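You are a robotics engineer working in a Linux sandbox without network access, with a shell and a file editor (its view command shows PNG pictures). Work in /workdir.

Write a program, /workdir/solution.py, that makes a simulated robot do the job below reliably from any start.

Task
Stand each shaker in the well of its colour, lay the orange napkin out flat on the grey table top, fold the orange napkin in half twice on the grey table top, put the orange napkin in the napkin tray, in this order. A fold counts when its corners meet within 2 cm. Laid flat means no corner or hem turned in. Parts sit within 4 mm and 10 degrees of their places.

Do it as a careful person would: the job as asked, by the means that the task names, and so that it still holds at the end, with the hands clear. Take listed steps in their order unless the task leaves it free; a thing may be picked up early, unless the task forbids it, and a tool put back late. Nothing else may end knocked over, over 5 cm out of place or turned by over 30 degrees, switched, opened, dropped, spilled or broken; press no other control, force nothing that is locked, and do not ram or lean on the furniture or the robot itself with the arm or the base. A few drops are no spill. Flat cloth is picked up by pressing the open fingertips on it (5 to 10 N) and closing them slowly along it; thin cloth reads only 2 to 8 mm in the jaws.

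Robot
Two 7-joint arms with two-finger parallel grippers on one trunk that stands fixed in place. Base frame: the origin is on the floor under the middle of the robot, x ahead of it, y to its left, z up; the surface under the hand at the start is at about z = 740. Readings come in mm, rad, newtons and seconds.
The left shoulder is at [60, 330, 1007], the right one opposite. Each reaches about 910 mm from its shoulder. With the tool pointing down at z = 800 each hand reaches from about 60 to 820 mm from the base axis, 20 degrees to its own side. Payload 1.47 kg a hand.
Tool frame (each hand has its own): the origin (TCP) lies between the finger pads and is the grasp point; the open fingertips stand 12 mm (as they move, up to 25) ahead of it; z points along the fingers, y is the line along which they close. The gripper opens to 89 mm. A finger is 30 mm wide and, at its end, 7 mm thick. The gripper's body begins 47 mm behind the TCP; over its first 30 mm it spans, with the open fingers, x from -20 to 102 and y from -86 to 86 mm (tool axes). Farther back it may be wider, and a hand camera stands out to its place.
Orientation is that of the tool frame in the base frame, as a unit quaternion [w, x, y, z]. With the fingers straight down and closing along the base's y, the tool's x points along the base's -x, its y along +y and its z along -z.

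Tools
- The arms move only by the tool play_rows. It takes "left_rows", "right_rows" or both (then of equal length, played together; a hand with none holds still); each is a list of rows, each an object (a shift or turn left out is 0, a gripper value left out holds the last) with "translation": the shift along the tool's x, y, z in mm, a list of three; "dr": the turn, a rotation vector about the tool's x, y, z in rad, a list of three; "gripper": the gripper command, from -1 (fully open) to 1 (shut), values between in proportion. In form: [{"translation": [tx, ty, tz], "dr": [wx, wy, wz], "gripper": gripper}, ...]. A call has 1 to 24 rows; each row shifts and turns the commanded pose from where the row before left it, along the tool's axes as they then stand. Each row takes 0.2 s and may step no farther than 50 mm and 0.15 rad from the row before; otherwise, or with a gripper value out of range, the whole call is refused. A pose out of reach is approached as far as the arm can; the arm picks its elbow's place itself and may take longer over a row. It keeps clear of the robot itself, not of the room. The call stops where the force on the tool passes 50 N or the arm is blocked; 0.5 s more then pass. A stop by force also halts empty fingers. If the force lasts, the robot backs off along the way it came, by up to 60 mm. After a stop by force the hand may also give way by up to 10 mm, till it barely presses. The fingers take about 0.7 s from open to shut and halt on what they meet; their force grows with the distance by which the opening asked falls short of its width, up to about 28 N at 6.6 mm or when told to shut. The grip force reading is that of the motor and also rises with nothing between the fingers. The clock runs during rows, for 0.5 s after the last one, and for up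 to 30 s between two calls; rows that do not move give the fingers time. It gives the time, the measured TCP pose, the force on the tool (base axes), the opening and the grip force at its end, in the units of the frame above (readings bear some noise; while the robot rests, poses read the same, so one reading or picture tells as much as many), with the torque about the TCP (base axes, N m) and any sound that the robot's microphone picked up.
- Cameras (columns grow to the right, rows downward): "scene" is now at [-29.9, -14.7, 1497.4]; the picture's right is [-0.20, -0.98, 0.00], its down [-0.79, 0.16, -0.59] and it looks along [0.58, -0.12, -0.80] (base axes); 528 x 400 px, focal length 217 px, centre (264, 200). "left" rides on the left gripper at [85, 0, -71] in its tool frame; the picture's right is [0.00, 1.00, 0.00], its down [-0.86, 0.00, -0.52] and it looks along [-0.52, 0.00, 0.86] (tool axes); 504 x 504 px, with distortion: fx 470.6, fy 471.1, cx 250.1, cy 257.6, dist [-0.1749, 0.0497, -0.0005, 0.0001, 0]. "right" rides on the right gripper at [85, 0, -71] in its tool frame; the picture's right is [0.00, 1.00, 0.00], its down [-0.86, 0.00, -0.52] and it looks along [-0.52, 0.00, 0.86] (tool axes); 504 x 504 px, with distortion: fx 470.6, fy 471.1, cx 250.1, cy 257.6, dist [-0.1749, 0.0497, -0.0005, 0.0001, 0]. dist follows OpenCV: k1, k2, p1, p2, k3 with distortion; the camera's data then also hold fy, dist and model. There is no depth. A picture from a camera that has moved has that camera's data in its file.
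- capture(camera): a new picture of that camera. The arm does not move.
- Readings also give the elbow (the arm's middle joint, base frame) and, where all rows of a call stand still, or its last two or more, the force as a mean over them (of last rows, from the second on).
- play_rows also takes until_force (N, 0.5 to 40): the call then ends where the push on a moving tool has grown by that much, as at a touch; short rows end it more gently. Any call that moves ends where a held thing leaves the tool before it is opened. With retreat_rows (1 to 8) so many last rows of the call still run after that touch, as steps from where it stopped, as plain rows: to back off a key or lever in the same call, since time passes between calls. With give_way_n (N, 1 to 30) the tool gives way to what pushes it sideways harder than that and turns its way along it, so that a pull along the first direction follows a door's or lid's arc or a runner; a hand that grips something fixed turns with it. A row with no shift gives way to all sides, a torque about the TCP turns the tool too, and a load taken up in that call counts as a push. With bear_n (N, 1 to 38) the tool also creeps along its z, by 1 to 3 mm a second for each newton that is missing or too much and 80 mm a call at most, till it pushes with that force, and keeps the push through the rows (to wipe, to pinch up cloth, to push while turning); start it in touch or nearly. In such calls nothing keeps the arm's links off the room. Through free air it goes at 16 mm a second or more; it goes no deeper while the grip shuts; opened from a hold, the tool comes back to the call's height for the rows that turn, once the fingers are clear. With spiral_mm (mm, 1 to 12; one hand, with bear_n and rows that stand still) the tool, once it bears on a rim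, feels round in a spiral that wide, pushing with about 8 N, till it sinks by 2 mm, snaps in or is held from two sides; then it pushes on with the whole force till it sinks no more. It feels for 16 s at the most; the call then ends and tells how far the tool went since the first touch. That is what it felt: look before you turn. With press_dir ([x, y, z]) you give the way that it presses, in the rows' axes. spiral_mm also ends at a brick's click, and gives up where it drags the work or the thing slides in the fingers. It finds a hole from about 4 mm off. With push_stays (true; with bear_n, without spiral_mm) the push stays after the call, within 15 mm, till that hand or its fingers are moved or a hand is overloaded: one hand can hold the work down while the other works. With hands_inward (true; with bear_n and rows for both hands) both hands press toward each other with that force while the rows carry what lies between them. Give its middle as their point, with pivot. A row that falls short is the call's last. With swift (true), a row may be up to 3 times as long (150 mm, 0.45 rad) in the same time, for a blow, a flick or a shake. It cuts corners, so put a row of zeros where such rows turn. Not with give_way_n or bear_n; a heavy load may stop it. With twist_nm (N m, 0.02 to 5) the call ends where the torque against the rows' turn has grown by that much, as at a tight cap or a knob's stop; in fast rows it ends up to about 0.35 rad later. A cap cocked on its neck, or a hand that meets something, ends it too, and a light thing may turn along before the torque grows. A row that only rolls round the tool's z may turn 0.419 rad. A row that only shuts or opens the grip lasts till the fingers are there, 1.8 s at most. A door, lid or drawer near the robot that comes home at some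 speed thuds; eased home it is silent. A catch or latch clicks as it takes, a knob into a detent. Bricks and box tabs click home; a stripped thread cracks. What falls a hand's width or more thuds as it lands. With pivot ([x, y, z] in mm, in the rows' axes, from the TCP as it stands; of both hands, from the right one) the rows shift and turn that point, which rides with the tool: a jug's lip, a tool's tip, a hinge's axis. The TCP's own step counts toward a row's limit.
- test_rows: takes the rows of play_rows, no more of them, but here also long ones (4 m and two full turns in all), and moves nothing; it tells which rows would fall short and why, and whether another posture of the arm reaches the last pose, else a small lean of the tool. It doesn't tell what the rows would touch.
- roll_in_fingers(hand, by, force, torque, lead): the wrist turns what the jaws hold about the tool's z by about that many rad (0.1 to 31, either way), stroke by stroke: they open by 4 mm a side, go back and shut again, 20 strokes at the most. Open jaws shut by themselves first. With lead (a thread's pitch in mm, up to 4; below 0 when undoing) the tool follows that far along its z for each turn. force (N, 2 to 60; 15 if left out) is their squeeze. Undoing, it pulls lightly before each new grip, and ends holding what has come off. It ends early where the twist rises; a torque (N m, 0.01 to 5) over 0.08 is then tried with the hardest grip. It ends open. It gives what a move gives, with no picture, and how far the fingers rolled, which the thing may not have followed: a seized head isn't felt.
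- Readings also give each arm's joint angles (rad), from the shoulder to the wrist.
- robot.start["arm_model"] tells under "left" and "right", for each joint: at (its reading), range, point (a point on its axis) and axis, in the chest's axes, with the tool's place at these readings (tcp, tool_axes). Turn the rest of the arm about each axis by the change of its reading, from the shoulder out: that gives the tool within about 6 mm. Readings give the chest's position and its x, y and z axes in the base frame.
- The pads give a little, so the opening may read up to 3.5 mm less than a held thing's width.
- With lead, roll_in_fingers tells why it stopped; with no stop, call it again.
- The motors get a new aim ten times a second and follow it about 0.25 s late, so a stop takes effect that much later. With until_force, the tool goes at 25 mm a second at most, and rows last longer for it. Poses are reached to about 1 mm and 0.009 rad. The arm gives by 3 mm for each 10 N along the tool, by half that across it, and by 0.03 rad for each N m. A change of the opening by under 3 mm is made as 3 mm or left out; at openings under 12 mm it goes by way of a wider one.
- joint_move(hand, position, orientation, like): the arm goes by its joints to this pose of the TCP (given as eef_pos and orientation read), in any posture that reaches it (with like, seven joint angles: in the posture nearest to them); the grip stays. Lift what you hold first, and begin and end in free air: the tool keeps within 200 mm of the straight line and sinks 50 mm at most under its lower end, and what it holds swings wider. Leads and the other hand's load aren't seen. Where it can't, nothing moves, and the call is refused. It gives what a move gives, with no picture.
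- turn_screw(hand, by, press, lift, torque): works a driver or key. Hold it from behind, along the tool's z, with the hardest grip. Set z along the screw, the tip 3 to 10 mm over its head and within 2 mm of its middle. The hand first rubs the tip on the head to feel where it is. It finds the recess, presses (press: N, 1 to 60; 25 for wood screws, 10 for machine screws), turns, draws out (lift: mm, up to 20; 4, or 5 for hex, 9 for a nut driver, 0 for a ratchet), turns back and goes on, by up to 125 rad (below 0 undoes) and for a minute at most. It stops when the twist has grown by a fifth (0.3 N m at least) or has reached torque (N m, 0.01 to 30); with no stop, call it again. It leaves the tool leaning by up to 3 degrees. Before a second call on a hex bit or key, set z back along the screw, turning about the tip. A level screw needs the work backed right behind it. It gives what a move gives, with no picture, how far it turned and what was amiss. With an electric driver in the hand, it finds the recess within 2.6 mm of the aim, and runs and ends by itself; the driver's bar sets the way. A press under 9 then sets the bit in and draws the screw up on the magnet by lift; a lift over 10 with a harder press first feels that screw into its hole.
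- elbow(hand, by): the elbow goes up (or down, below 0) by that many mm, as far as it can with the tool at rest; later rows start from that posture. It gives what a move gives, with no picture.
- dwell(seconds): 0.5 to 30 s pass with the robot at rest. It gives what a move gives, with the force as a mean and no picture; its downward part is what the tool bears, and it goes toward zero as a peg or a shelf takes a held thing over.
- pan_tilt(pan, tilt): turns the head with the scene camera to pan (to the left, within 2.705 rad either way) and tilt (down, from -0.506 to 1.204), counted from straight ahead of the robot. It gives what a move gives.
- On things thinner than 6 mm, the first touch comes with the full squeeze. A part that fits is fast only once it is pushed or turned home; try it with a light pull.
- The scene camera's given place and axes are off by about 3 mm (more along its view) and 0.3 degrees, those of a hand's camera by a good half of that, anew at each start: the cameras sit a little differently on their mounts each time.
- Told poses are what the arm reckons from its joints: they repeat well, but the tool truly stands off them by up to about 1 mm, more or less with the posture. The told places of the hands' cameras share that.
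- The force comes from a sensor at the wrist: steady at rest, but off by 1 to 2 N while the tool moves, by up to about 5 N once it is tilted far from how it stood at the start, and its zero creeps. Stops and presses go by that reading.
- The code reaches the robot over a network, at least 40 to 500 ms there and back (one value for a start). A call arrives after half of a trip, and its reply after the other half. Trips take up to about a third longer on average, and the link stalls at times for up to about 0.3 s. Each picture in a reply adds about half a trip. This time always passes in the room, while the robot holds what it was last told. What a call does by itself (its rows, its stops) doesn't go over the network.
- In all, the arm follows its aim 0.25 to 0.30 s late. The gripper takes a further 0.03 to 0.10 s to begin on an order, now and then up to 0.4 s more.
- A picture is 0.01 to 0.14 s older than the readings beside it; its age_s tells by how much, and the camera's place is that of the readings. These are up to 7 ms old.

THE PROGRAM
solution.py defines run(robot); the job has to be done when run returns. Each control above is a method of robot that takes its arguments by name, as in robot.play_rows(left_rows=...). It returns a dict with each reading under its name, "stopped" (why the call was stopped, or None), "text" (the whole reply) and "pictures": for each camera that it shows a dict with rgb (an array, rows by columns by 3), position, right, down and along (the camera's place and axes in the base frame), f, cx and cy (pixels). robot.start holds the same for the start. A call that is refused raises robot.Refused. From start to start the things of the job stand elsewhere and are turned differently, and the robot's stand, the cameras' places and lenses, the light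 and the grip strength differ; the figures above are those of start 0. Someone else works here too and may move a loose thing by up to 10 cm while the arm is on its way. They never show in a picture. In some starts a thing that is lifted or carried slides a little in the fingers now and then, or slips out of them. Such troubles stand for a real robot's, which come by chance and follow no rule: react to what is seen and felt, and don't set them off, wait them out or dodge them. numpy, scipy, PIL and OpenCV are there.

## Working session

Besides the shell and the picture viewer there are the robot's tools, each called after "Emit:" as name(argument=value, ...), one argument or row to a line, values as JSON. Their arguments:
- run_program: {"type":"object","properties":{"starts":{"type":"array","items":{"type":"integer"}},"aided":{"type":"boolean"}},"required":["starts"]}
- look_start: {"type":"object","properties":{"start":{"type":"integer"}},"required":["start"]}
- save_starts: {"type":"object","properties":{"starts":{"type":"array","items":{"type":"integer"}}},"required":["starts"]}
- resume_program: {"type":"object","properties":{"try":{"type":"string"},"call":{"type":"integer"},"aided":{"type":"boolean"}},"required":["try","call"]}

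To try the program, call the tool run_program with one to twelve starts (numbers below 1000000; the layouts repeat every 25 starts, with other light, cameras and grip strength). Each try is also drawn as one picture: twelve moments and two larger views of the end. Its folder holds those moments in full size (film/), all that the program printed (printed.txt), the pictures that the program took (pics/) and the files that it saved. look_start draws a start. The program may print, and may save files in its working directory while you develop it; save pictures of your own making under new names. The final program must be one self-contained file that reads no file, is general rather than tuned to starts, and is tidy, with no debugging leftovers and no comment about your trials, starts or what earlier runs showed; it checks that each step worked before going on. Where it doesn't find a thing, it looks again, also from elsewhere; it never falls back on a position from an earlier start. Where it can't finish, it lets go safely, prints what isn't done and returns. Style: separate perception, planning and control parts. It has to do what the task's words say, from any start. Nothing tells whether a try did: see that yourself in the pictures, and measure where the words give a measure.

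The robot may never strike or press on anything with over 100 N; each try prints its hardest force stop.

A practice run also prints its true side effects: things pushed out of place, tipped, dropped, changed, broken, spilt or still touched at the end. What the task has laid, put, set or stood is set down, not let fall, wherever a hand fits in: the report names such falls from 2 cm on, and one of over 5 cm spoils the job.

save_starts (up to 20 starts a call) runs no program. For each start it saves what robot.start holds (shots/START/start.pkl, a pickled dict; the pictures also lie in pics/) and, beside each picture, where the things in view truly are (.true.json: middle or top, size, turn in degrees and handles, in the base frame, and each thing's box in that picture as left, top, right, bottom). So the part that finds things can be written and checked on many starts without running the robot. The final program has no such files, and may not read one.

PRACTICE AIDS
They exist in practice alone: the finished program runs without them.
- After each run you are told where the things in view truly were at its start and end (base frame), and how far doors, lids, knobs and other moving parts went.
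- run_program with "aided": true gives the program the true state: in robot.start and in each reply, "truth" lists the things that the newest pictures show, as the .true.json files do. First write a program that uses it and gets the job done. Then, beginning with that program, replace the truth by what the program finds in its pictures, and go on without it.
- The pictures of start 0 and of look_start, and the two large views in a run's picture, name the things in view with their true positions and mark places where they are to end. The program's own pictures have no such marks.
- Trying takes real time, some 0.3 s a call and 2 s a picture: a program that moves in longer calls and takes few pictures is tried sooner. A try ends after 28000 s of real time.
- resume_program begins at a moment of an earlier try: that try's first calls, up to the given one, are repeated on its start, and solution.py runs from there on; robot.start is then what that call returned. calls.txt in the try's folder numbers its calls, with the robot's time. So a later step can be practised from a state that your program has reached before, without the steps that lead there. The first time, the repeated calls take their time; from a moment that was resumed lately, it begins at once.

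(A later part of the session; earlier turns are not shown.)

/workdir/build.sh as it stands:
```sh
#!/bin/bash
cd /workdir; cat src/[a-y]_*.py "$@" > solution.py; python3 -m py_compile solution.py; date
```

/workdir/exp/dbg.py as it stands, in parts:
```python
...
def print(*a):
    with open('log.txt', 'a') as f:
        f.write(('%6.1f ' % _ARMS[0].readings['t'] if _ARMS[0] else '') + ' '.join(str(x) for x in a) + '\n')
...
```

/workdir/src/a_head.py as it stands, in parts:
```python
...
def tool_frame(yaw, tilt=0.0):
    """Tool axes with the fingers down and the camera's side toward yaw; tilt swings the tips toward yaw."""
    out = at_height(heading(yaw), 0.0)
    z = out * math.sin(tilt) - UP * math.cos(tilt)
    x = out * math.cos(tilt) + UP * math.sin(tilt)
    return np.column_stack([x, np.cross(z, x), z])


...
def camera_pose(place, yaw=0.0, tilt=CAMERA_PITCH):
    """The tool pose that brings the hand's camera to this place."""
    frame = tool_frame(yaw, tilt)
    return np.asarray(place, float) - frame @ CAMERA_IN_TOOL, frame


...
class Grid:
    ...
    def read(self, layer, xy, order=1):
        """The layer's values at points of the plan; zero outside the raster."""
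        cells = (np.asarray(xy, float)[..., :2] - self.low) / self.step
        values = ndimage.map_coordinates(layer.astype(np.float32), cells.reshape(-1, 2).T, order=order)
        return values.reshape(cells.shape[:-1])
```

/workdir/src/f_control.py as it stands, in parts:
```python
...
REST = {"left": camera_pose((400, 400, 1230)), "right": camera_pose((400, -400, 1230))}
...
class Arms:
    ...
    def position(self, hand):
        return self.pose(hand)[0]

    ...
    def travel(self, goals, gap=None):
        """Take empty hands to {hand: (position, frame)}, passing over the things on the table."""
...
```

```bash
cd /workdir && cat exp/dbg.py exp/q.py exp/e21.py exp/r1.py; cat last.sh lg2.sh
```

```text
import functools, inspect, traceback
_ARMS = [None]
def print(*a):
    with open('log.txt', 'a') as f:
        f.write(('%6.1f ' % _ARMS[0].readings['t'] if _ARMS[0] else '') + ' '.join(str(x) for x in a) + '\n')
def dsave(name, im):
    im = np.asarray(im)
    if im.dtype != np.uint8:
        im = (np.clip(im, 0, 1) * 255).astype(np.uint8)
    if im.ndim == 3:
        im = im[..., ::-1]
    cv2.imwrite(name, im[::-1, ::-1])
np.set_printoptions(suppress=True, precision=1, linewidth=250, legacy='1.25')
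def tr(arms, label=''):
    for t in arms.readings.get('truth') or []:
        if t['name'] == 'orange napkin':
            c = np.array(t['own_corners'])
            D = lambda i, j: int(round(norm(c[i] - c[j])))
            print('   TRUTH', label, c.astype(int).tolist(), t.get('lies_open'), t.get('top_z'), 'sides', [D(k, (k + 1) % 4) for k in range(4)], 'diag', D(0, 2), D(1, 3))
            return c
def st(arms, label):
    print(label, arms.readings.get('stopped'), *[(h[0], arms.position(h), arms.gap(h), arms.force(h)) for h in HANDS])
def draw(n, name, s=1.0):
    im=(np.clip(n.colours,0,1)*255).astype(np.uint8)[::-1,::-1,::-1].copy()
    def px(p):
        c=(np.array(p[:2])-n.grid.low)/n.grid.step
        return int(round((n.grid.shape[1]-1-c[1])*s)),int(round((n.grid.shape[0]-1-c[0])*s))
    for p in n.outline[::4]: cv2.circle(im,px(p),0,(255,255,0),-1)
    for p in n.quad.corners: cv2.circle(im,px(p),2,(255,0,0),-1)
    for c in n.corners:
        cv2.line(im,px(c.tip+4*c.outward),px(c.tip+15*c.outward),(0,255,0) if c.quality>.4 else (0,0,255),1)
        cv2.putText(im,'%d'%(c.quality*100),px(c.tip+22*c.outward+[0,8]),0,0.4,(0,0,0),1)
    r0, c0 = np.array(px(n.outline.max(0) + 45))[::-1].clip(0); r1, c1 = np.array(px(n.outline.min(0) - 45))[::-1]
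    im = im[r0:r1, c0:c1].copy()
    cv2.putText(im, name[:-4], (2, 12), 0, 0.45, (255, 0, 0), 1)
    cv2.imwrite(name, im)
_init0 = Arms.__init__
def _init(self, robot):
    _init0(self, robot); _ARMS[0] = self; self.calls = 0
Arms.__init__ = _init
_take0 = Arms._take
def _take(self, reply):
    self.calls += 1
    s = reply.get('stopped')
    r = _take0(self, reply)
    if s and 'changed by as much' not in s: print('   STOPPED', s[:200])
    if 'short' in reply.get('text', ''): print('   SHORT', [l[:260] for l in reply['text'].split('\n') if 'short' in l])
    return r
Arms._take = _take
_n0 = Napkin.__init__
def _n(self, *a, **k):
    _n0(self, *a, **k)
    name = 'n%04d%s.png' % (_ARMS[0].readings['t'], 'c' if self.grid.step < 1 else '')
    draw(self, name)
    print('  ', name, 'area %.3f' % (self.area / NAPKIN_SIDE ** 2), 'cut' if self.cut_off else '', 'len', self.quad.lengths, 'gaps', self.corner_gaps(), 'rag %.1f' % self.raggedness(), 'rum %d' % self.rumpling(), 'mid', self.quad.centre,
          [(c.tip.round().astype(int).tolist(), round(c.quality, 2)) for c in self.corners if c.quality > .25])
    if self.grid.step >= 1: tr(_ARMS[0])
Napkin.__init__ = _n
def _trace(name, result=False):
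    f = globals().get(name)
    if f is None: return
    @functools.wraps(f)
    def g(*a, **k):
        if not result: print('>', name, 'call', _ARMS[0].calls, [x for x in a if isinstance(x, (str, int, float))])
        r = f(*a, **k)
        if result: print('=', name, str(r).replace('\n', '')[:420])
        return r
    globals()[name] = g
for _f in 'stand_shakers bring_home slide_stand stand_up put_aside hang_and_lay take_corner smooth_corner draw_out let_go make_fold put_in_tray'.split(): _trace(_f)
for _f in 'survey find_tray plan_work_area plan_spread pull_taut without_camera_error plan_first_fold plan_second_fold'.split(): _trace(_f, True)
_rub0 = Arms.rub
def _rub(self, strokes, force):
    _rub0(self, strokes, force)
    print('   rub', *[(h[0], s.gaps, self.position(h), self.gap(h), self.force(h)) for h, s in strokes.items()])
Arms.rub = _rub
_cc0 = Arms.carry_cloth
def _cc(self, waypoints, pace):
    try: _cc0(self, waypoints, pace)
    finally: print('   carry', *[(h[0], self.position(h) - p[0], self.gap(h)) for h, p in waypoints[-1].items()])
Arms.carry_cloth = _cc
SPY = True
_cc1 = Arms.carry_cloth
def _cc2(self, waypoints, pace):
    _cc1(self, waypoints, pace)
    if SPY and len(waypoints[0]) == 1 and inspect.stack()[1].function in ('make_fold', 'put_in_tray'):
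        self.look(list(waypoints[0])[0]); tr(self, 'carried')
Arms.carry_cloth = _cc2
_rub1 = Arms.rub
def _rub2(self, strokes, force):
    _rub1(self, strokes, force)
    if SPY and inspect.stack()[1].function in ('make_fold', 'put_in_tray'):
        self.look(list(strokes)[0]); tr(self, 'rubbed')
Arms.rub = _rub2
import os
SPY = False
RUN = int(os.path.basename(os.getcwd())[:3]) if os.path.basename(os.getcwd())[:3].isdigit() else 0
def quick(robot, tray=(590., -370.)):
    arms, world = Arms(robot), World()
    world.table = Table(heading(0.0), 222.0); world.tray = Slab(np.array(tray), 0.0, TRAY_SIZE, TRAY_RIM)
    world.stand = Slab(np.array([673., -102]), -1.59, STAND_SIZE, STAND_TOP)
    world.bare = np.minimum(world.table.margin(SURVEY_GRID.xy), world.tray.distance(SURVEY_GRID.xy))
    world.napkin, world.folds = np.array([400., -108]), 1
    world.work_area = Slab(np.array([410., -108]), 0.0, (273, 273), TABLE_Z)
    arms.tints = {h: np.ones(3, np.float32) for h in HANDS}
    return arms, world
def snap(arms, hand, label):
    arms.look(hand); print(label, 'gap', arms.gap(hand)); tr(arms, label)
def quick(robot, tray=(590., -370.)):
    arms, world = Arms(robot), World()
    world.table = Table(heading(0.0), 222.0); world.tray = Slab(np.array(tray), 0.0, TRAY_SIZE, TRAY_RIM)
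    world.stand = Slab(np.array([673., -102]), -1.59, STAND_SIZE, STAND_TOP)
    world.bare = np.minimum(world.table.margin(SURVEY_GRID.xy), world.tray.distance(SURVEY_GRID.xy))
    world.napkin, world.folds = np.array([410., -40]), 1
    world.work_area = Slab(np.array([410., -108]), 0.0, (273, 273), TABLE_Z)
    return arms, world
def cs(arms):
    return np.array([t['own_corners'] for t in arms.readings['truth'] if t['name'] == 'orange napkin'][0])
def s1(arms, hand, label, cam=None):
    arms.look(cam or hand); print(label, arms.position(hand), arms.gap(hand), arms.force(hand)); tr(arms, label)
def sweep(arms, hand, edge, outward, near_yaw, depth=52.0, beyond=6.0, alpha=0.035, force=10.0):
    gap = depth + beyond
    yaw = closing_yaw(outward, near_yaw)
    frame = leaned(tool_frame(yaw), outward, alpha)
    start = edge + (beyond - gap / 2) * outward
    arms.travel({hand: (at_height(start, TRAVEL_Z - 40), frame)}, gap)
    arms.move({hand: [Step(*fingertip_pose(start, 13.0, frame)), Step(rows=2)]})
    arms.feel_down(hand, TABLE_Z + 10, 3.0)
    for g0, g1 in ((gap, gap / 2), (gap / 2, 0.0)):
        p = arms.position(hand); n = 5
        arms.move({hand: [Step(rows=3), *(Step(p + at_height(-outward * (g0 - g1) / 2 * k / n, 0.02 * k), gap=g0 + (g1 - g0) * k / n) for k in range(1, n + 1)), Step(rows=3)]}, bear_n=force, press_dir=arms.down_in_tool(hand))
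        s1(arms, hand, 'swept')
    return tool_frame(yaw)
def run(robot):
    arms, world = quick(robot)
    h, y, d = 'right', -41.0, 52.0
    arms.travel({'left': camera_pose((400, 230, 1050), -1.57 + 0.6, 1.0)}, 89.0)
    f = sweep(arms, h, np.array([273., y]), heading(math.pi), -1.57, depth=d)
    P = lambda x, z: {h: fingertip_pose(np.array([x, y]), z, f)}
    H = 273 - d
    arms.carry_cloth([P(330, 40)], 15.0); s1(arms, h, 'up')
    arms.carry_cloth([P(350, 150), P(300, H + 25), P(255, H + 20)], 25.0); s1(arms, h, 'hang'); arms.look('left')
    arms.carry_cloth([P(290, H), P(400, 0.87 * H), P(470, 0.65 * H), P(505, 0.45 * H)], 18.0); s1(arms, h, 'half', 'left')
    c = cs(arms); far = c[np.argsort(c[:, 2])[:2]]; x0 = far[:, 0].mean(); print('free end', far)
    fold = x0 + 136; r = 136 - d
    arms.carry_cloth([P(fold + 10, r + 5), P(fold - 0.5 * r, 0.8 * r), P(fold - 0.85 * r, 0.45 * r), P(fold - r, 9.0)], 14.0); s1(arms, h, 'laid', 'left'); arms.look(h)
    p = arms.position(h)
    arms.move({h: [Step(p + (-4 * k, 0, 0.02 * k), gap=8.0 * k) for k in range(1, 9)] + [Step(rows=2)]}); s1(arms, h, 'opened')
    arms.lift(50.0, h)
    world.napkin, world.folds = np.array([x0 + 68, y]), 2
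    view_napkin(arms, world)
def run(robot):
    arms, world = Arms(robot), World()
    import os
    print(os.getcwd(), os.listdir('.'))
    try:
        if arms.readings['t'] < 1:
            for hand in HANDS:
                arms.swing(hand, *REST[hand])
            stand_shakers(arms, world)
        else:
            survey(arms, world)
        do_napkin(arms, world)
    except Exception as t:
        print('TROUBLE', traceback.format_exc()[-500:])
        arms.look('scene')
        return
    arms.rest()
    print('done')
#!/bin/bash
# last.sh nruns npics nlines: logs and last pictures of the last runs
cd /workdir; date; ds=$(ls -d runs/* | tail -${1:-1})
for d in $ds; do echo $d; sed 's/array//g; s/, */,/g; s/  */ /g; s/(\[ */[/g; s/\])/]/g' $d/log.txt | grep -v -E "= plan_|without_cam| rub " | sed -E 's/ mid \[.*//' | cut -c1-200 | tail -${3:-20}; done
python3 - ${2:-4} $ds <<'PY'
import sys,glob,cv2,numpy as np,os
n=int(sys.argv[1]); rows=[]; W=min(n,6) if n%6==0 or n<6 else 4; S=300 if W<=4 else 250
for d in sys.argv[2:]:
    fs=[f for f in sorted(glob.glob(d+'/pics/*.png'))][-n:]
    ims=[]
    for f in fs:
        im=cv2.imread(f); im=im[70:430,72:432].copy() if im.shape[0]>450 else cv2.resize(im[130:310,174:354],(360,360),interpolation=cv2.INTER_CUBIC)
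        cv2.putText(im,d[5:8]+' '+os.path.basename(f)[:-4],(3,15),0,.5,(255,0,0),1); ims.append(cv2.resize(im,(S,S),interpolation=cv2.INTER_AREA))
    while len(ims)%W: ims.append(np.zeros_like(ims[0]))
    rows+=[np.hstack(ims[i:i+W]) for i in range(0,len(ims),W)]
cv2.imwrite('m0.png',np.vstack(rows))
PY
#!/bin/bash
# very compact log view
sed -n "/${2:-plan_work_area}/,\$p" /workdir/runs/$1/log.txt | sed 's/array//g; s/, */,/g; s/  */ /g; s/(\[ */[/g; s/\])/]/g' | grep -v -E '= plan_(spread|first|second)|without_camera|c\.png|> take_corner|TRUTH|find_tray|= survey| carry ' | sed -E 's/ mid \[.*//; s/\(.([lr]).,\(([0-9.]+),([0-9.]+)\),\[[^]]*\],([0-9.]+),\[[^]]*\]\)/\1:\2>\3=\4/g' | cut -c1-170
```

```bash
cd /workdir && cat runs/041*/log.txt | tail -5; tail -5 runs/041*/printed.txt; cat src/d_plan.py | sed -n 1,130p
```

```text
 296.1    STOPPED stopped in row 12 (left hand): the arm was blocked (arm near the other arm); the commanded pose is now the measured one
    self.swing(hand, at_height(position, max(position[2], TRAVEL_Z + 60)), frame)
    ~~~~~~~~~~^^^^^^^^^^^^^^^^^^^^^^^^^^^^^^^^^^^^^^^^^^^^^^^^^^^^^^^^^^^^^^^^^^^
  File "solution.py", line 1375, in swing
    raise Trouble(f"the {hand} arm cannot get there: {refusal}") from refusal
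<run_path>.Trouble: the left arm cannot get there: it found no way there; nothing moved
# ======================================================================================================
# Planning
# ======================================================================================================

SHOULDERS = {"left": np.array([60.0, 330.0, 1007.0]), "right": np.array([60.0, -330.0, 1007.0])}
SIDES = {"left": 1.0, "right": -1.0}
ARM_LENGTH, WRIST_OFFSET, WRIST_TO_TCP = 648.8, 76.0, 247.0
GRASP_DEPTH = 7.0                       # the TCP lies this far under a shaker's cap
PICK_GAP, RELEASE_GAP = 60.0, 44.0
LOOK_RISE = 70.0                        # a shaker is looked at from this far above the grasp
LOOK_BACK = 52.0                        # a well is looked at from this far before it
CARRY_LEVELS = (TRAY_RIM + 9.0, WELL_FLOOR + SHAKER_HEIGHT + 11.0)   # heights of a carried shaker's foot
TILTS = np.radians([20, 30, 38, 45, 52])
LYING_TILT = -0.44                      # of the tool as it takes a lying shaker; it then turns by a right angle
WIDE_GAP = 82.0


@dataclass
class World:
    """What is known of the things on the table."""
    table: Table = None
    stand: Slab = None
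    tray: Slab = None
    bare: np.ndarray = None                             # see bare_table
    standing: dict = field(default_factory=dict)        # colour -> centre of the cap
    lying: dict = field(default_factory=dict)           # colour -> Slab
    stand_shifts: list = field(default_factory=list)    # the (shift, turn) of the stand that are yet to be undone
    napkin: np.ndarray = None                           # its middle
    work_area: Slab = None                              # where it is spread; points away from the robot
    folds: int = 0                                      # made since it last lay flat
    smoothings: int = 0                                 # of its corners, since it was last laid down
    chance: np.random.Generator = field(default_factory=lambda: np.random.default_rng(0))
    crease: np.ndarray = None                           # the direction in which the last crease faces

    def is_home(self, colour):
        cap = self.standing.get(colour)
        return cap is not None and norm(cap[:2] - well_of(self.stand, colour)) < 6.0

    def floor(self, xy):
        """The height over the table of the surface at this place."""
        return TRAY_FLOOR - TABLE_Z if self.tray.distance(xy) < 0 else 0.0

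    def clearance(self, points, skip=()):
        """The least distance from these points to the wall and to anything that stands on the table."""
        xy, z = points[..., :2], points[..., 2]
        columns = [(np.abs(self.tray.distance(xy) + TRAY_WALL / 2) - TRAY_WALL / 2, TRAY_RIM)]
        columns += [(slab.distance(xy), slab.top) for name, slab in {"stand": self.stand, **self.lying}.items()
                    if name not in skip]
        columns += [(np.linalg.norm(xy - cap[:2], axis=-1) - SHAKER_RADIUS, cap[2])
                    for name, cap in self.standing.items() if name not in skip]
        gaps = [np.hypot(np.maximum(side, 0), np.maximum(z - top, 0)) + np.minimum(np.maximum(side, z - top), 0)
                for side, top in columns]
        return float(np.min(gaps + [self.table.to_wall(xy)]))


@lru_cache(maxsize=None)
def gripper_points(gap):
    """Points on the gripper's surface in the tool frame."""
    clouds = []
    for low, high in gripper_boxes(gap):
        step = 6.0 if high[2] > -48 and high[1] - low[1] < 40 else 14.0
        cloud = np.stack(np.meshgrid(*[np.linspace(a, b, int((b - a) / step) + 2) for a, b in zip(low, high)]), -1)
        cloud = cloud.reshape(-1, 3)
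        clouds.append(cloud[(np.isclose(cloud, low) | np.isclose(cloud, high)).any(1) & (cloud[:, 2] > -170)])
    return np.vstack(clouds)


def gripper_clearance(world, position, frame, gap, skip=()):
    return world.clearance(position + gripper_points(gap) @ frame.T, skip)


def reach_margin(hand, position, frame):
    """How much farther the arm could stretch at this pose."""
    to_shoulder = SHOULDERS[hand] - (position - WRIST_TO_TCP * frame[:, 2])
    along = to_shoulder @ frame[:, 2]
    return ARM_LENGTH - math.hypot(along, norm(to_shoulder - along * frame[:, 2]) - WRIST_OFFSET)


def outward_yaw(hand, xy):
    return azimuth(np.asarray(xy)[:2] - SHOULDERS[hand][:2])


def pose_cost(world, hand, position, frame, gap, skip, rise):
    """How awkward a pose is that is approached from above; infinite if it is out of reach or too tight."""
    margin = min(reach_margin(hand, position + lift * UP, frame) for lift in (0.0, rise))
    if margin < 8.0:
        return math.inf
    room = gripper_clearance(world, position, frame, gap, skip)
    if room < 1.0:
        return math.inf
    swing = wrap(azimuth(frame[:, 0]) - outward_yaw(hand, position))
    return 0.5 * swing ** 2 + 3.0 * max(0.0, 1 - room / 10.0) ** 2 + 3.0 * max(0.0, 1 - margin / 40.0) ** 2


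def shaker_rims(centre, axis):
    """Points on both rims of a shaker."""
    across = unit(np.cross(axis, (0.3, 0.5, 0.7)))
    return np.array([centre + end * SHAKER_HEIGHT * axis + SHAKER_RADIUS * turn_matrix(k * math.pi / 6 * axis) @ across
                     for end in (-0.5, 0.5) for k in range(12)])


def is_free(world, colour, poses, load, gap, room):
    """Whether the gripper and its load, points in the tool frame, keep this room on a way through these poses."""
    points = np.vstack([gripper_points(gap), load])
    for (start, frame), (end, last) in zip(poses, poses[1:]):
        turn = turn_vector(frame.T @ last)
        for share in np.linspace(0, 1, int(norm(end - start) / 10 + norm(turn) * 8) + 2):
            if world.clearance(start + share * (end - start) + points @ (frame @ turn_matrix(share * turn)).T, (colour,)) < room:
                return False
    return True


def free_spots(world, near):
    """Bare places within easy reach of both hands, the nearest first."""
    spots = Grid((440, -180), (680, 180), 30.0).xy.reshape(-1, 2)
    spots = [spot for spot in spots[SURVEY_GRID.read(world.bare, spots) > 45.0]
             if norm(spot - world.napkin) > 170.0 and world.clearance(at_height(spot, TABLE_Z)) > 50.0]
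    return sorted(spots, key=lambda spot: norm(spot - near))


# ---- standing shakers --------------------------------------------------------------------------------

def best_yaw(world, hand, cap, tilt, gap, skip):
    """The cheapest way to have the fingers round a shaker with its cap here: (cost, yaw)."""
    outward = outward_yaw(hand, cap)
    return min((pose_cost(world, hand, cap - GRASP_DEPTH * UP, tool_frame(yaw, tilt), gap, skip, LOOK_RISE), yaw)
               for yaw in outward + np.radians(np.arange(-70, 71, 10)))


@dataclass
```

```bash
cd /workdir && cat src/c_napkin.py; cat mont.py
```

```text
# ---- napkin ------------------------------------------------------------------------------------------

@dataclass
class Corner:
    """A sharp tip of the napkin's outline, so many mm along that outline."""
    tip: np.ndarray
    outward: np.ndarray
    quality: float
    along: int
    bared: float        # how far both hems run straight from the tip


def orange_mask(colours):
    hue, saturation, value = hsv(colours)
    return (hue > 6) & (hue < 25) & (saturation > 0.42) & (value > 0.06)


def fit_line(points):
    """A point and the direction of the straight line through these points, strays being left out."""
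    weight = np.ones(len(points))
    for scale in (8.0, 4.0, 2.0, 2.0):
        middle = np.average(points, axis=0, weights=weight)
        way = np.linalg.svd((points - middle) * np.sqrt(weight)[:, None], full_matrices=False)[2][0]
        weight = 1 / (1 + ((points - middle) @ left_of(way) / scale) ** 2)
    return middle, way


def crossing_of(first, second):
    (a, u), (b, v) = first, second
    return a + u * np.linalg.lstsq(np.column_stack([u, -v]), b - a, rcond=None)[0][0]


class Napkin:
    """The napkin as one picture shows it from above."""

    def __init__(self, picture, grid, z):
        self.grid, self.z = grid, z
        self.colours, seen = picture.top_view(grid, z)
        mask = ndimage.binary_closing(orange_mask(self.colours) & seen, iterations=1)
        labels, count = ndimage.label(ndimage.binary_opening(mask, iterations=int(5 / grid.step)))
        sizes = np.bincount(labels.ravel())[1:] * grid.step ** 2
        if count == 0 or sizes.max() < 600:
            raise Trouble("the napkin is not in view")
        body = labels == 1 + sizes.argmax()
        self.mask = ndimage.binary_fill_holes(ndimage.binary_dilation(body, iterations=int(12 / grid.step), mask=mask))
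        self.area = self.mask.sum() * grid.step ** 2
        self.centre = grid.xy[self.mask].mean(0)
        self.in_view = ndimage.minimum_filter(seen, int(12 / grid.step), mode="constant")
        self.cut_off = bool((self.mask & ~self.in_view).any())
        self.outline = self._outline()
        self.corners = self._corners()
        self.quad = self._quad()

    def _outline(self):
        """The outline, anticlockwise, with a point every mm."""
        contours, _ = cv2.findContours(self.mask.astype(np.uint8), cv2.RETR_EXTERNAL, cv2.CHAIN_APPROX_NONE)
        points = self.grid.place(max(contours, key=len)[:, 0, ::-1])
        points = ndimage.gaussian_filter1d(points, 1.0, axis=0, mode="wrap")
        if cv2.contourArea(points.astype(np.float32), oriented=True) < 0:
            points = points[::-1]
        lengths = np.concatenate([[0], np.cumsum(np.linalg.norm(np.diff(points, axis=0), axis=1))])
        return np.column_stack([np.interp(np.arange(0, lengths[-1]), lengths, points[:, k]) for k in range(2)])

    def _corners(self):
        """Tips where two straight stretches of the outline meet; a fold is rounded and gets a low quality."""
        points = self.outline
        before, after = np.roll(points, 12, 0) - points, np.roll(points, -12, 0) - points
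        opening = (np.arctan2(before[:, 1], before[:, 0]) - np.arctan2(after[:, 1], after[:, 0])) % (2 * math.pi)
        sharpest = (opening == ndimage.minimum_filter1d(opening, 21, mode="wrap")) & (opening < math.radians(132))
        corners = []
        for index in np.flatnonzero(sharpest):
            legs = [points[(index + sign * np.arange(4, 19)) % len(points)] for sign in (-1, 1)]
            lines = [(middle, way * np.sign(way @ (middle - points[index]))) for middle, way in map(fit_line, legs)]
            angle = math.acos(np.clip(lines[0][1] @ lines[1][1], -1, 1))
            tip = crossing_of(*lines)
            if math.radians(40) < angle < math.radians(135) and self.grid.read(self.in_view, tip, order=0):
                bluntness = max(norm(tip - points[index]) * math.tan(angle / 2) - 1.5, 0)
                bend = max(np.abs((leg - middle) @ left_of(way)).max() for leg, (middle, way) in zip(legs, lines))
                quality = math.exp(-((angle - math.pi / 2) / 0.45) ** 2 - (bluntness / 1.8) ** 2 - max(bend - 0.4, 0) ** 2)
                strays = [np.abs((points[(index + sign * np.arange(4, 60)) % len(points)] - middle) @ left_of(way))
                          for sign, (middle, way) in zip((-1, 1), lines)]
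                bared = 4.0 + np.argmax(np.append(np.maximum(*strays) > 5.0, True))
                corners.append(Corner(tip, -unit(lines[0][1] + lines[1][1]), quality, int(index), bared))
        return corners

    def _quad(self):
        """The four straight lines that follow the outline best, away from its corners."""
        box = cv2.boxPoints(cv2.minAreaRect(self.outline.astype(np.float32))).astype(float)
        box = Quad(box[np.argsort([azimuth(corner - box.mean(0)) for corner in box])])
        offsets = self.outline - box.corners[:, None]
        depths = np.array([offset @ left_of(unit(side)) for offset, side in zip(offsets, box.sides)])
        lines = []
        for k, side in enumerate(box.sides):
            share = offsets[k] @ side / (side @ side)
            points = self.outline[(depths.argmin(0) == k) & (np.abs(share - 0.5) < 0.42)]
            lines.append(fit_line(points) if len(points) > 20 else (box.corners[k], unit(side)))
        return Quad(np.array([crossing_of(lines[k - 1], lines[k]) for k in range(4)]))

    def corner_gaps(self):
        """How far the cloth stays short of each corner of its quad."""
        return np.linalg.norm(self.outline - self.quad.corners[:, None], axis=-1).min(1)

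    def raggedness(self):
        """How far the outline strays from its quad at the most, inward or outward."""
        depths = [(self.outline - corner) @ left_of(unit(side)) for corner, side in zip(self.quad.corners, self.quad.sides)]
        return float(np.abs(np.min(depths, axis=0)).max())

    def waviness(self, first, second):
        """How far the outline between two corners strays from the straight line."""
        hem = np.roll(self.outline, -first.along, 0)[:(second.along - first.along) % len(self.outline)]
        return float(np.abs((hem - first.tip) @ left_of(unit(second.tip - first.tip))).max())

    def rumpling(self):
        """The area, in square mm, over which shading shows ridges or edges inside the outline."""
        grey = np.log(self.colours[..., 0] + 0.02)
        weight = ndimage.binary_erosion(self.mask, iterations=2).astype(np.float32)
        fine, coarse = (cv2.GaussianBlur(grey * weight, (0, 0), sigma / self.grid.step)
                        / (cv2.GaussianBlur(weight, (0, 0), sigma / self.grid.step) + 1e-6) for sigma in (1.0, 5.0))
        inside = ndimage.binary_erosion(self.mask, iterations=int(7 / self.grid.step))
        return float((inside & (np.abs(fine - coarse) > 0.05)).sum() * self.grid.step ** 2)

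    def is_unmoved(self, picture):
        """Whether a later picture, which may show only a part of it, agrees with this one."""
        colours, seen = picture.top_view(self.grid, self.z)
        seen &= np.linalg.norm(self.grid.xy - picture.place[:2], axis=-1) < 220.0
        orange = ndimage.binary_closing(orange_mask(colours), iterations=2)
        differs = ndimage.binary_opening((orange != self.mask) & seen & self.in_view, iterations=int(5 / self.grid.step))
        return differs.sum() * self.grid.step ** 2 < 500.0


def find_napkin(pictures):
    """The middle of the largest orange patch on the table, or None."""
    colours, seen = mosaic(pictures, SURVEY_GRID, TABLE_Z + 10)
    labels, count = ndimage.label(ndimage.binary_opening(orange_mask(colours) & seen, iterations=6))
    if count == 0:
        return None
    return SURVEY_GRID.xy[labels == 1 + np.bincount(labels.ravel())[1:].argmax()].mean(0)


def without_camera_error(quads, yaws):
    """A quad from two views at different yaws: the error of the camera's mount turns with the yaw and drops out."""
    first, second = quads[0], quads[1].facing(-left_of(quads[0].sides[0]))
    seen = [quad.centre @ [1, 1j] for quad in (first, second)]
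    turns = np.exp(1j * np.array(yaws))
    centre = (seen[0] * turns[1] - seen[1] * turns[0]) / (turns[1] - turns[0])
    return Quad((first.corners - first.centre + second.corners - second.centre) / 2 + [centre.real, centre.imag])


def bare_table(pictures, table, slabs):
    """For each cell of the survey grid, how far it lies inside the table top that is bare but for the napkin."""
    grid = SURVEY_GRID
    colours, seen = mosaic(pictures, grid, TABLE_Z)
    colours = cv2.GaussianBlur(colours, (0, 0), 1.0)
    _, saturation, value = hsv(colours)
    grey = (saturation < 0.2) & (value > 0.35 * np.median(value[seen]))
    cloth = ndimage.binary_fill_holes(ndimage.binary_opening(orange_mask(colours), iterations=3))
    taken = ndimage.binary_opening(seen & ~grey & ~ndimage.binary_dilation(cloth, iterations=8))
    taken |= ndimage.binary_opening(~seen, iterations=12) | (table.margin(grid.xy) < 0)
    for slab in slabs:
        taken |= slab.distance(grid.xy) < 2.0
    return (ndimage.distance_transform_edt(~taken) - ndimage.distance_transform_edt(taken)) * grid.step


import sys, cv2, numpy as np
def mont(files,out,cols=3,scale=1.0):
    ims=[cv2.imread(f) if isinstance(f,str) else f for f in files]
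    if scale!=1: ims=[cv2.resize(i,None,fx=scale,fy=scale,interpolation=cv2.INTER_AREA if scale<1 else cv2.INTER_CUBIC) for i in ims]
    h=max(i.shape[0] for i in ims); w=max(i.shape[1] for i in ims)
    rows=(len(ims)+cols-1)//cols
    M=np.zeros((rows*h,cols*w,3),np.uint8)
    for k,i in enumerate(ims):
        M[k//cols*h:k//cols*h+i.shape[0],k%cols*w:k%cols*w+i.shape[1]]=i
    cv2.imwrite(out,M)
if __name__=='__main__':
    mont(sys.argv[4:],sys.argv[1],int(sys.argv[2]),float(sys.argv[3]))
```

```bash
cd /workdir && python3 - <<'E'
s=open('exp/e21.py').read()
s=s.replace("""    arms.travel({'left': camera_pose((400, 230, 1050), -1.57 + 0.6, 1.0)}, 89.0)
""","""    print(arms.position('left'), arms.position('right'))
    arms.travel({'left': REST['left'], 'right': (np.array([300., -41, 900]), tool_frame(-1.57))}, 89.0)
    try: arms.travel({'left': camera_pose((400, 400, 1020), -1.57, 1.45)}, 89.0)
    except Trouble as t: print(t)
""")
open('exp/e21.py','w').write(s)
E
./build.sh exp/dbg.py exp/q.py exp/e21.py; ls runs | tail -3
```

```text
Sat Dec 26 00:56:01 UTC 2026
039_start2
040_start2
041_start2
```

Emit:
resume_program(
  try="035_start2",
  call=153,
  aided=true,
)

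```text
start 2: the program ran to its end; ended at 339 s after 24 calls; force stops 0; side effects: none; picture: runs/042_start2/film.png
truly, at the start (base frame, mm): cruet stand middle [673.0, -102.0, 751.0], turned -91.0 degrees; paprika shaker middle [475.0, 7.0, 772.0], turned -10.0 degrees; garlic shaker middle [466.0, -67.0, 772.0], turned 72.0 degrees; parsley shaker middle [473.0, -139.0, 772.0], turned -88.0 degrees; pepper shaker middle [772.0, -175.0, 772.0], turned 21.0 degrees; sea salt shaker middle [578.0, -206.0, 772.0], turned -91.0 degrees; orange napkin middle [344.0, -351.0, 756.0], its own corners [[287.0, -282.0, 742.0], [277.0, -430.0, 743.0], [402.0, -436.0, 741.0], [391.0, -257.0, 741.0]], 36% lying open; grey table top top [580.0, 175.0, 740.0], turned 90.0 degrees; napkin tray top [590.0, -370.0, 745.0], turned -90.0 degrees; napkin tray middle [590.0, -370.0, 752.0], turned -90.0 degrees; teal t-shirt middle [491.0, 310.0, 742.0], its own corners (two of the hem, then the upper outer ends) [[259.0, 144.0, 742.0], [259.0, 477.0, 742.0], [606.0, 563.0, 743.0], [606.0, 58.0, 743.0]], the middle of its top edge [694.0, 310.0, 742.0], 100% lying open
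truly, at the end (base frame, mm): cruet stand middle [673.0, -102.0, 751.0], turned -91.0 degrees; paprika shaker middle [675.0, 10.0, 780.0], turned 11.0 degrees; garlic shaker middle [674.0, -47.0, 780.0], turned 94.0 degrees; parsley shaker middle [673.0, -103.0, 780.0], turned -43.0 degrees; pepper shaker middle [673.0, -158.0, 780.0], turned 75.0 degrees; sea salt shaker middle [671.0, -214.0, 780.0], turned -34.0 degrees; orange napkin middle [401.0, -52.0, 747.0], its own corners [[345.0, -89.0, 743.0], [346.0, -99.0, 747.0], [343.0, -139.0, 741.0], [325.0, -108.0, 744.0]], 29% lying open; grey table top top [580.0, 175.0, 740.0], turned 90.0 degrees; napkin tray top [590.0, -370.0, 745.0], turned -90.0 degrees; teal t-shirt middle [491.0, 310.0, 742.0], its own corners (two of the hem, then the upper outer ends) [[259.0, 144.0, 742.0], [259.0, 477.0, 742.0], [606.0, 563.0, 743.0], [606.0, 58.0, 743.0]], the middle of its top edge [694.0, 310.0, 742.0], 100% lying open
```

```bash
cd /workdir && ./last.sh 1 12 40
```

```text
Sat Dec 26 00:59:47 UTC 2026
runs/042_start2
 292.7 [526.5 60.1 821.3] [293.3 60.2 821.7]
 308.9 swept [307.4 -38.7 765.4] 28.8 [-5. 1.2 9.2]
 308.9 TRUTH swept [[280,-91,741],[277,-95,757],[544,-112,742],[542,-109,741]] 0.48 759.0 sides [17,268,4,263] diag 265 266
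 312.6 swept [324.5 -37.9 767.2] 6.8 [-2.5 1.1 10.4]
 312.6 TRUTH swept [[295,-75,749],[295,-89,760],[550,-113,742],[547,-109,741]] 0.45 765.0 sides [18,257,5,254] diag 258 254
 314.7 carry ('r',[-0.4,-3.1,-3.5],4.4)
 314.7 up [329.6 -44.1 801.7] 4.4 [-0.4 0.5 -0.7]
 314.7 TRUTH up [[304,-87,780],[301,-96,790],[549,-113,742],[547,-109,741]] 0.44 798.0 sides [14,253,5,247] diag 249 251
 318.5 carry ('r',[-0.8,1.1,0.1],4.4)
 318.5 hang [ 254.2 -39.9 1006.3] 4.4 [-0.2 0.7 -0.9]
 318.5 TRUTH hang [[228,-80,985],[225,-90,994],[282,-130,753],[253,-106,742]] 0.09 1002.0 sides [14,251,39,246] diag 243 254
 324.3 carry ('r',[0.9,0.4,0.7],4.4)
 324.3 half [505.9 -40.6 865.4] 4.4 [-0.5 0.6 -0.8]
 324.3 TRUTH half [[481,-85,844],[478,-93,855],[343,-139,741],[324,-108,744]] 0.36 860.0 sides [14,183,36,188] diag 180 190
 324.3 free end [[ 343. -139. 741.]
 [ 324. -108. 744.]]
 328.6 carry ('r',[-0.8,-0.3,1.9],4.8)
 328.6 laid [384.7 -41.3 776.1] 4.8 [-1.6 0.4 5.3]
 328.6 TRUTH laid [[356,-72,742],[350,-83,755],[342,-139,741],[324,-108,744]] 0.28 773.0 sides [18,58,36,48] diag 68 38
 332.6 opened [353.3 -41.7 774.6] 63.6 [-0.3 0.5 -0.6]
 332.6 TRUTH opened [[345,-89,743],[346,-99,747],[343,-139,741],[325,-108,744]] 0.29 772.0 sides [11,41,36,28] diag 50 23
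 338.7 n0338.png area 0.279 len [143.3 138.9 139.2 160.6] gaps [13.4 1.7 4.2 13.4] rag 12.2 rum 1218
 338.7 TRUTH [[345,-89,743],[346,-99,747],[343,-139,741],[325,-108,744]] 0.29 772.0 sides [11,41,36,28] diag 50 23
```

View /workdir/m0.png

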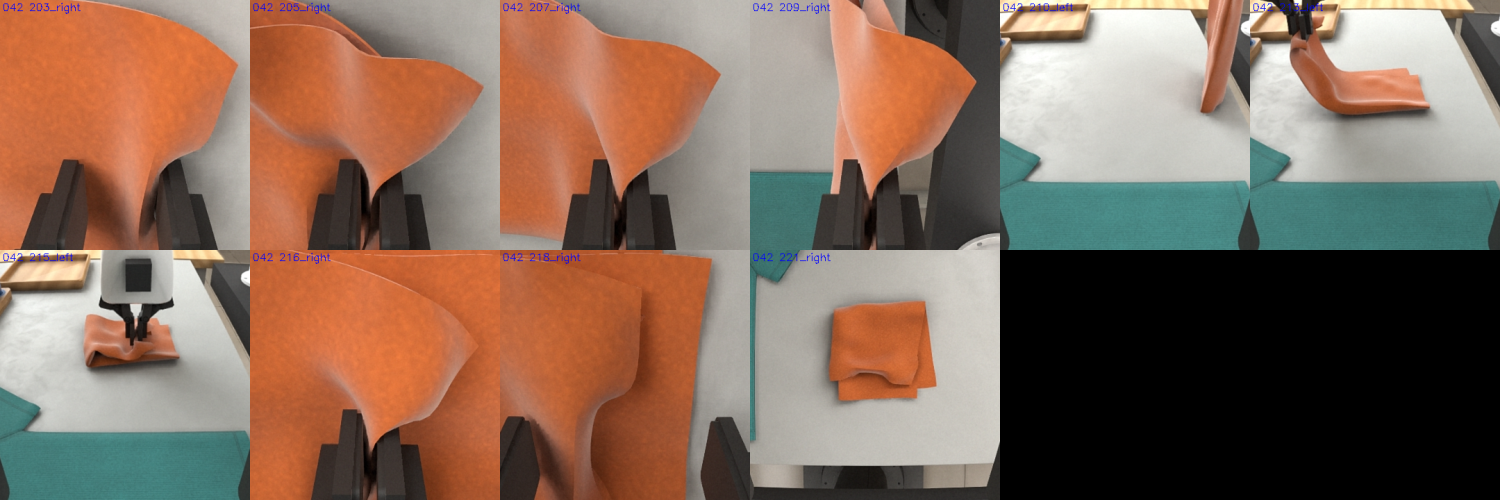

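```bash
cd /workdir && cat exp/e17.py; echo -----; cat exp/e18.py; ./lg2.sh 035_start2 "^" | head -30; sed -n '/^class Table/,/^def /p' src/b_percep.py; sed -n '/^def find_table/,/^def /p' src/b_percep.py
```

```text
def quick(robot, tray=(590., -370.)):
    arms, world = Arms(robot), World()
    world.table = Table(heading(0.0), 222.0); world.tray = Slab(np.array(tray), 0.0, TRAY_SIZE, TRAY_RIM)
    world.stand = Slab(np.array([673., -102]), -1.59, STAND_SIZE, STAND_TOP)
    world.bare = np.minimum(world.table.margin(SURVEY_GRID.xy), world.tray.distance(SURVEY_GRID.xy))
    world.napkin, world.folds = np.array([400., -108]), 0
    world.work_area = Slab(np.array([410., -108]), 0.0, (273, 273), TABLE_Z)
    return arms, world
def first(arms, world):
    napkin, quad = measure_napkin(arms, world)
    a, b, c, d = quad.facing(-heading(0.0)).corners
    ends = {'left': (c + d) / 2, 'right': (a + b) / 2}
    along = unit(ends['left'] - ends['right']); lead = left_of(along)
    pinches = {h: pinch_at(e - SIDES[h] * FOLD_INSET * along, azimuth(along), FOLD_GAP) for h, e in ends.items()}
    make_fold(arms, world, napkin, Fold(pinches, lead, np.array([410., 10.]), wrap(math.pi / 2 - azimuth(lead)), 0.6))
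def second(arms, world, rise=55.0, splay=(0.35, 0.3), gap=64.0, tips=5.0, inset=20.0, hang=118.0):
    napkin, quad = measure_napkin(arms, world)
    a, b, c, d = quad.facing(-heading(0.0)).corners
    ends = {'left': (a + d) / 2, 'right': (b + c) / 2}
    across = unit(ends['left'] - ends['right']); lead = -left_of(across)
    A, B = 'left', 'right'
    out = {h: SIDES[h] * across for h in HANDS}
    yaws = {h: azimuth(out[h]) for h in HANDS}
    pts = {A: ends[A] - FOLD_INSET * out[A], B: ends[B] - inset * out[B]}
    sp = {A: splay[0], B: splay[1]}
    frames = {h: leaned(tool_frame(yaws[h]), out[h], sp[h]) for h in HANDS}
    pinch = {A: pinch_at(pts[A], yaws[A], FOLD_GAP)}
    arms.travel({A: (at_height(pts[A], TRAVEL_Z), tool_frame(yaws[A])), B: (at_height(pts[B] + 110 * out[B], TRAVEL_Z), frames[B])}, FOLD_GAP)
    arms.touch_down(pinch); arms.rub(pinch, 8.0); snap(arms, A, 'pinched')
    arms.carry_cloth([{A: fingertip_pose(pts[A], 12.0, tool_frame(yaws[A]))}, {A: fingertip_pose(pts[A], rise, frames[A])}], 15.0)
    arms.move({B: [Step(*fingertip_pose(pts[B] + 25 * out[B], 70.0, frames[B]), gap), Step(rows=2)]})
    snap(arms, B, 'tent')
    low = tips + 16 * math.sin(sp[B])
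    arms.move({B: [Step(*fingertip_pose(pts[B], low, frames[B])), Step(rows=2)]}, pace=20.0)
    st(arms, 'astride'); snap(arms, B, 'astride')
    arms.move({B: [*(Step(arms.position(B) + 0.02 * k * UP, gap=gap * (1 - k / 7)) for k in range(1, 8)), Step(rows=4)]})
    st(arms, 'shut'); snap(arms, B, 'shut')
    middle = (pts[A] + pts[B]) / 2
    end, turn = np.array([475., middle[1] - 60]), wrap(-azimuth(lead))
    ahead = heading(0.0)
    def poses(point, height, turn, lean=0.0):
        spin = turn_matrix(turn * UP)
        return {h: reaching_pose(h, point + spin[:2, :2] @ (pts[h] - middle), height + 16 * math.sin(sp[h]), leaned(spin @ frames[h], ahead, lean)) for h in HANDS}
    way = [poses(end - before * ahead, max(height, 8.0), turn, 0.6 * np.interp(height, (0, 25, 55), (1, 0.67, 0))) for before, height in laying_way(hang, 50.0)]
    arms.carry_cloth([poses(middle, 50.0, 0.0), poses(middle, hang + 15.0, 0.0)], 20.0)
    st(arms, 'hang'); snap(arms, B, 'hang')
    arms.carry_cloth(way[:1], 20.0)
    arms.carry_cloth(way[1:], 16.0)
    st(arms, 'laid'); snap(arms, B, 'laid')
    leaving = [poses(end + beyond * ahead, height, turn, 0.6) for beyond, height in ((28.0, 22.0), (36.0, 60.0))]
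    arms.move({h: [Step(gap=18.0), Step(rows=2), *(Step(*w[h]) for w in leaving)] for h in HANDS}, pace=10.0)
    world.napkin, world.folds = end - 50 * ahead, 2
    view_napkin(arms, world)
def run(robot):
    arms, world = quick(robot)
    first(arms, world)
    print('CALL', arms.calls)
    second(arms, world)
-----
def quick(robot, tray=(590., -370.)):
    arms, world = Arms(robot), World()
    world.table = Table(heading(0.0), 222.0); world.tray = Slab(np.array(tray), 0.0, TRAY_SIZE, TRAY_RIM)
    world.stand = Slab(np.array([673., -102]), -1.59, STAND_SIZE, STAND_TOP)
    world.bare = np.minimum(world.table.margin(SURVEY_GRID.xy), world.tray.distance(SURVEY_GRID.xy))
    world.napkin, world.folds = np.array([400., -108]), 0
    world.work_area = Slab(np.array([410., -108]), 0.0, (273, 273), TABLE_Z)
    return arms, world
def first(arms, world, off=4.5):
    napkin, quad = measure_napkin(arms, world)
    a, b, c, d = quad.facing(-heading(0.0)).corners
    ends = {'left': (c + d) / 2, 'right': (a + b) / 2}
    along = unit(ends['left'] - ends['right']); lead = left_of(along)
    pinches = {h: pinch_at(e - SIDES[h] * FOLD_INSET * along - off * lead, azimuth(along), FOLD_GAP) for h, e in ends.items()}
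    make_fold(arms, world, napkin, Fold(pinches, lead, np.array([410., 10.]), wrap(math.pi / 2 - azimuth(lead)), 0.6))
def second(arms, world, splay=0.35, gap=40.0, insets=(19.0, 17.0), hang=120.0, force=6.0, stretch=0.0):
    napkin, quad = measure_napkin(arms, world)
    a, b, c, d = quad.facing(-heading(0.0)).corners
    ends = {'left': (a + d) / 2, 'right': (b + c) / 2}
    across = unit(ends['left'] - ends['right']); lead = -left_of(across)
    A, B = 'left', 'right'
    out = {h: SIDES[h] * across for h in HANDS}
    pts = {h: ends[h] - i * out[h] for h, i in zip(HANDS, insets)}
    pinch = {h: Stroke(pts[h], pts[h], azimuth(out[h]), (gap, 0.0), -splay) for h in HANDS}
    frames = {h: pinch[h].frame for h in HANDS}
    arms.hover(pinch)
    arms.touch_down(pinch); st(arms, 'down'); snap(arms, A, 'down'); snap(arms, B, 'down')
    arms.rub(pinch, force); st(arms, 'pinched'); snap(arms, A, 'pinched'); snap(arms, B, 'pinched')
    middle = (pts[A] + pts[B]) / 2
    end, turn = np.array([475., middle[1] - 60]), wrap(-azimuth(lead))
    ahead = heading(0.0)
    def poses(point, height, turn, lean=0.0):
        spin = turn_matrix(turn * UP)
        return {h: reaching_pose(h, point + spin[:2, :2] @ (pts[h] + stretch * out[h] - middle), height + pinch[h].rise, leaned(spin @ frames[h], ahead, lean)) for h in HANDS}
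    way = [poses(end - before * ahead, max(height, 8.0), turn, 0.6 * np.interp(height, (0, 25, 55), (1, 0.67, 0))) for before, height in laying_way(hang, 50.0)]
    arms.carry_cloth([poses(middle, hang + 15.0, 0.0)], 20.0)
    st(arms, 'hang'); snap(arms, A, 'hang'); snap(arms, B, 'hang')
    arms.carry_cloth(way[:1], 20.0)
    arms.carry_cloth(way[1:], 16.0)
    st(arms, 'laid'); snap(arms, B, 'laid')
    leaving = [poses(end + beyond * ahead, height, turn, 0.6) for beyond, height in ((28.0, 22.0), (36.0, 60.0))]
    arms.move({h: [Step(gap=18.0), Step(rows=2), *(Step(*w[h]) for w in leaving)] for h in HANDS}, pace=10.0)
    world.napkin, world.folds = end - 50 * ahead, 2
    view_napkin(arms, world)
def run(robot):
    arms, world = quick(robot)
    first(arms, world)
    print('CALL', arms.calls)
    second(arms, world)
 255.4 n0255.png area 0.980 len [272.9 273.8 262.7 269.2] gaps [6.5 1.7 0.8 3.2] rag 4.8 rum 0
 260.1 n0260.png area 0.979 len [272.8 273.6 262.4 269. ] gaps [6.8 2.3 0.6 3.3] rag 4.7 rum 0
 260.1 > make_fold call 4 []
 280.5 rub l:40.0>0.0=2.0 r:40.0>0.0=2.0
 292.7 CALL 13
 296.2 n0296.png area 0.502 len [274.3 137.3 270.9 134.5] gaps [3.8 2.9 1.2 0.9] rag 3.7 rum 0
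 300.9 n0300.png area 0.503 len [274.7 137.8 271.2 134.3] gaps [3.4 3. 1.4 1. ] rag 3.5 rum 0
 315.5 rub l:40.0>0.0=2.0
 315.5 pinched gap 2.0
 319.6 tent gap 64.0
 322.3 astride None ('l',[410.1,18.8,814.9],2.0,[-0.3,-0.4,-1. ]) ('r',[411.9,-97.6,773.8],64.0,[0. ,0.6,-1. ])
 322.3 astride gap 64.0
 345.5 shut None ('l',[410.1,18.7,814.9],2.0,[-0.2,-0.1,-0.9]) ('r',[411.8,-97.6,773.8],2.8,[-0.7,0.3,0. ])
 345.5 shut gap 2.8
 348.6 hang None ('l',[410.9,17.7,901.6],2.0,[-0.4,-0.5,-1. ]) ('r',[412.4,-97.2,901.7],2.8,[-0.6,0.5,-0.9])
 348.6 hang gap 2.8
 356.6 laid None ('l',[489.9,-42.5,774.2],1.6,[-0.1,-0.2,-0.2]) ('r',[489.6,-158.4,774.3],2.8,[-0.1,0.9,-0.5])
 356.6 laid gap 2.8
 364.7 n0364.png area 0.247 len [151.5 117.9 141.3 132.8] gaps [2.2 6.5 4.2 4.9] rag 5.9 rum 356
class Table:
    """The grey top, between its front edge and the wall."""
    inward: np.ndarray
    front: float

    def to_wall(self, xy):
        return self.front + TABLE_DEPTH - np.asarray(xy)[..., :2] @ self.inward

    def margin(self, xy):
        return np.minimum(self.to_wall(xy), TABLE_DEPTH - self.to_wall(xy))


def find_table(pictures):
def find_table(pictures):
    """The table by its front edge, the first long straight line toward the robot at which the grey ends; or None."""
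    grid = SURVEY_GRID
    colours, seen = mosaic(pictures, grid, TABLE_Z)
    colours = cv2.GaussianBlur(colours, (0, 0), 0.8)
    _, saturation, value = hsv(colours)
    grey = seen & (saturation < 0.16) & (value > 0.5 * np.median(value[seen]))
    logs = np.log(colours + 0.02)
    change = np.roll(logs, 2, 0) - np.roll(logs, -2, 0)
    sharp = np.abs(change).max(-1) + 3 * np.ptp(change, axis=-1) > 0.2
    points = grid.xy[sharp & np.roll(grey, -5, 0) & np.roll(grey, -12, 0) & np.roll(seen, 3, 0)]
    bins = np.arange(140.0, 400.0, 2.0)
    lines = []
    for skew in np.radians(np.arange(-12, 12.1, 0.5)):
        votes = ndimage.uniform_filter1d(np.histogram(points @ heading(skew), bins)[0].astype(float), 3)
        lines += [(votes[k], bins[k] + 1, skew) for k in np.flatnonzero(votes > 30)]
    if not lines:
        return None
    farthest = max(offset for votes, offset, _ in lines if votes > 0.6 * max(lines)[0])
    _, offset, skew = max(line for line in lines if line[1] > farthest - 10)
    return Table(heading(skew), offset)
```

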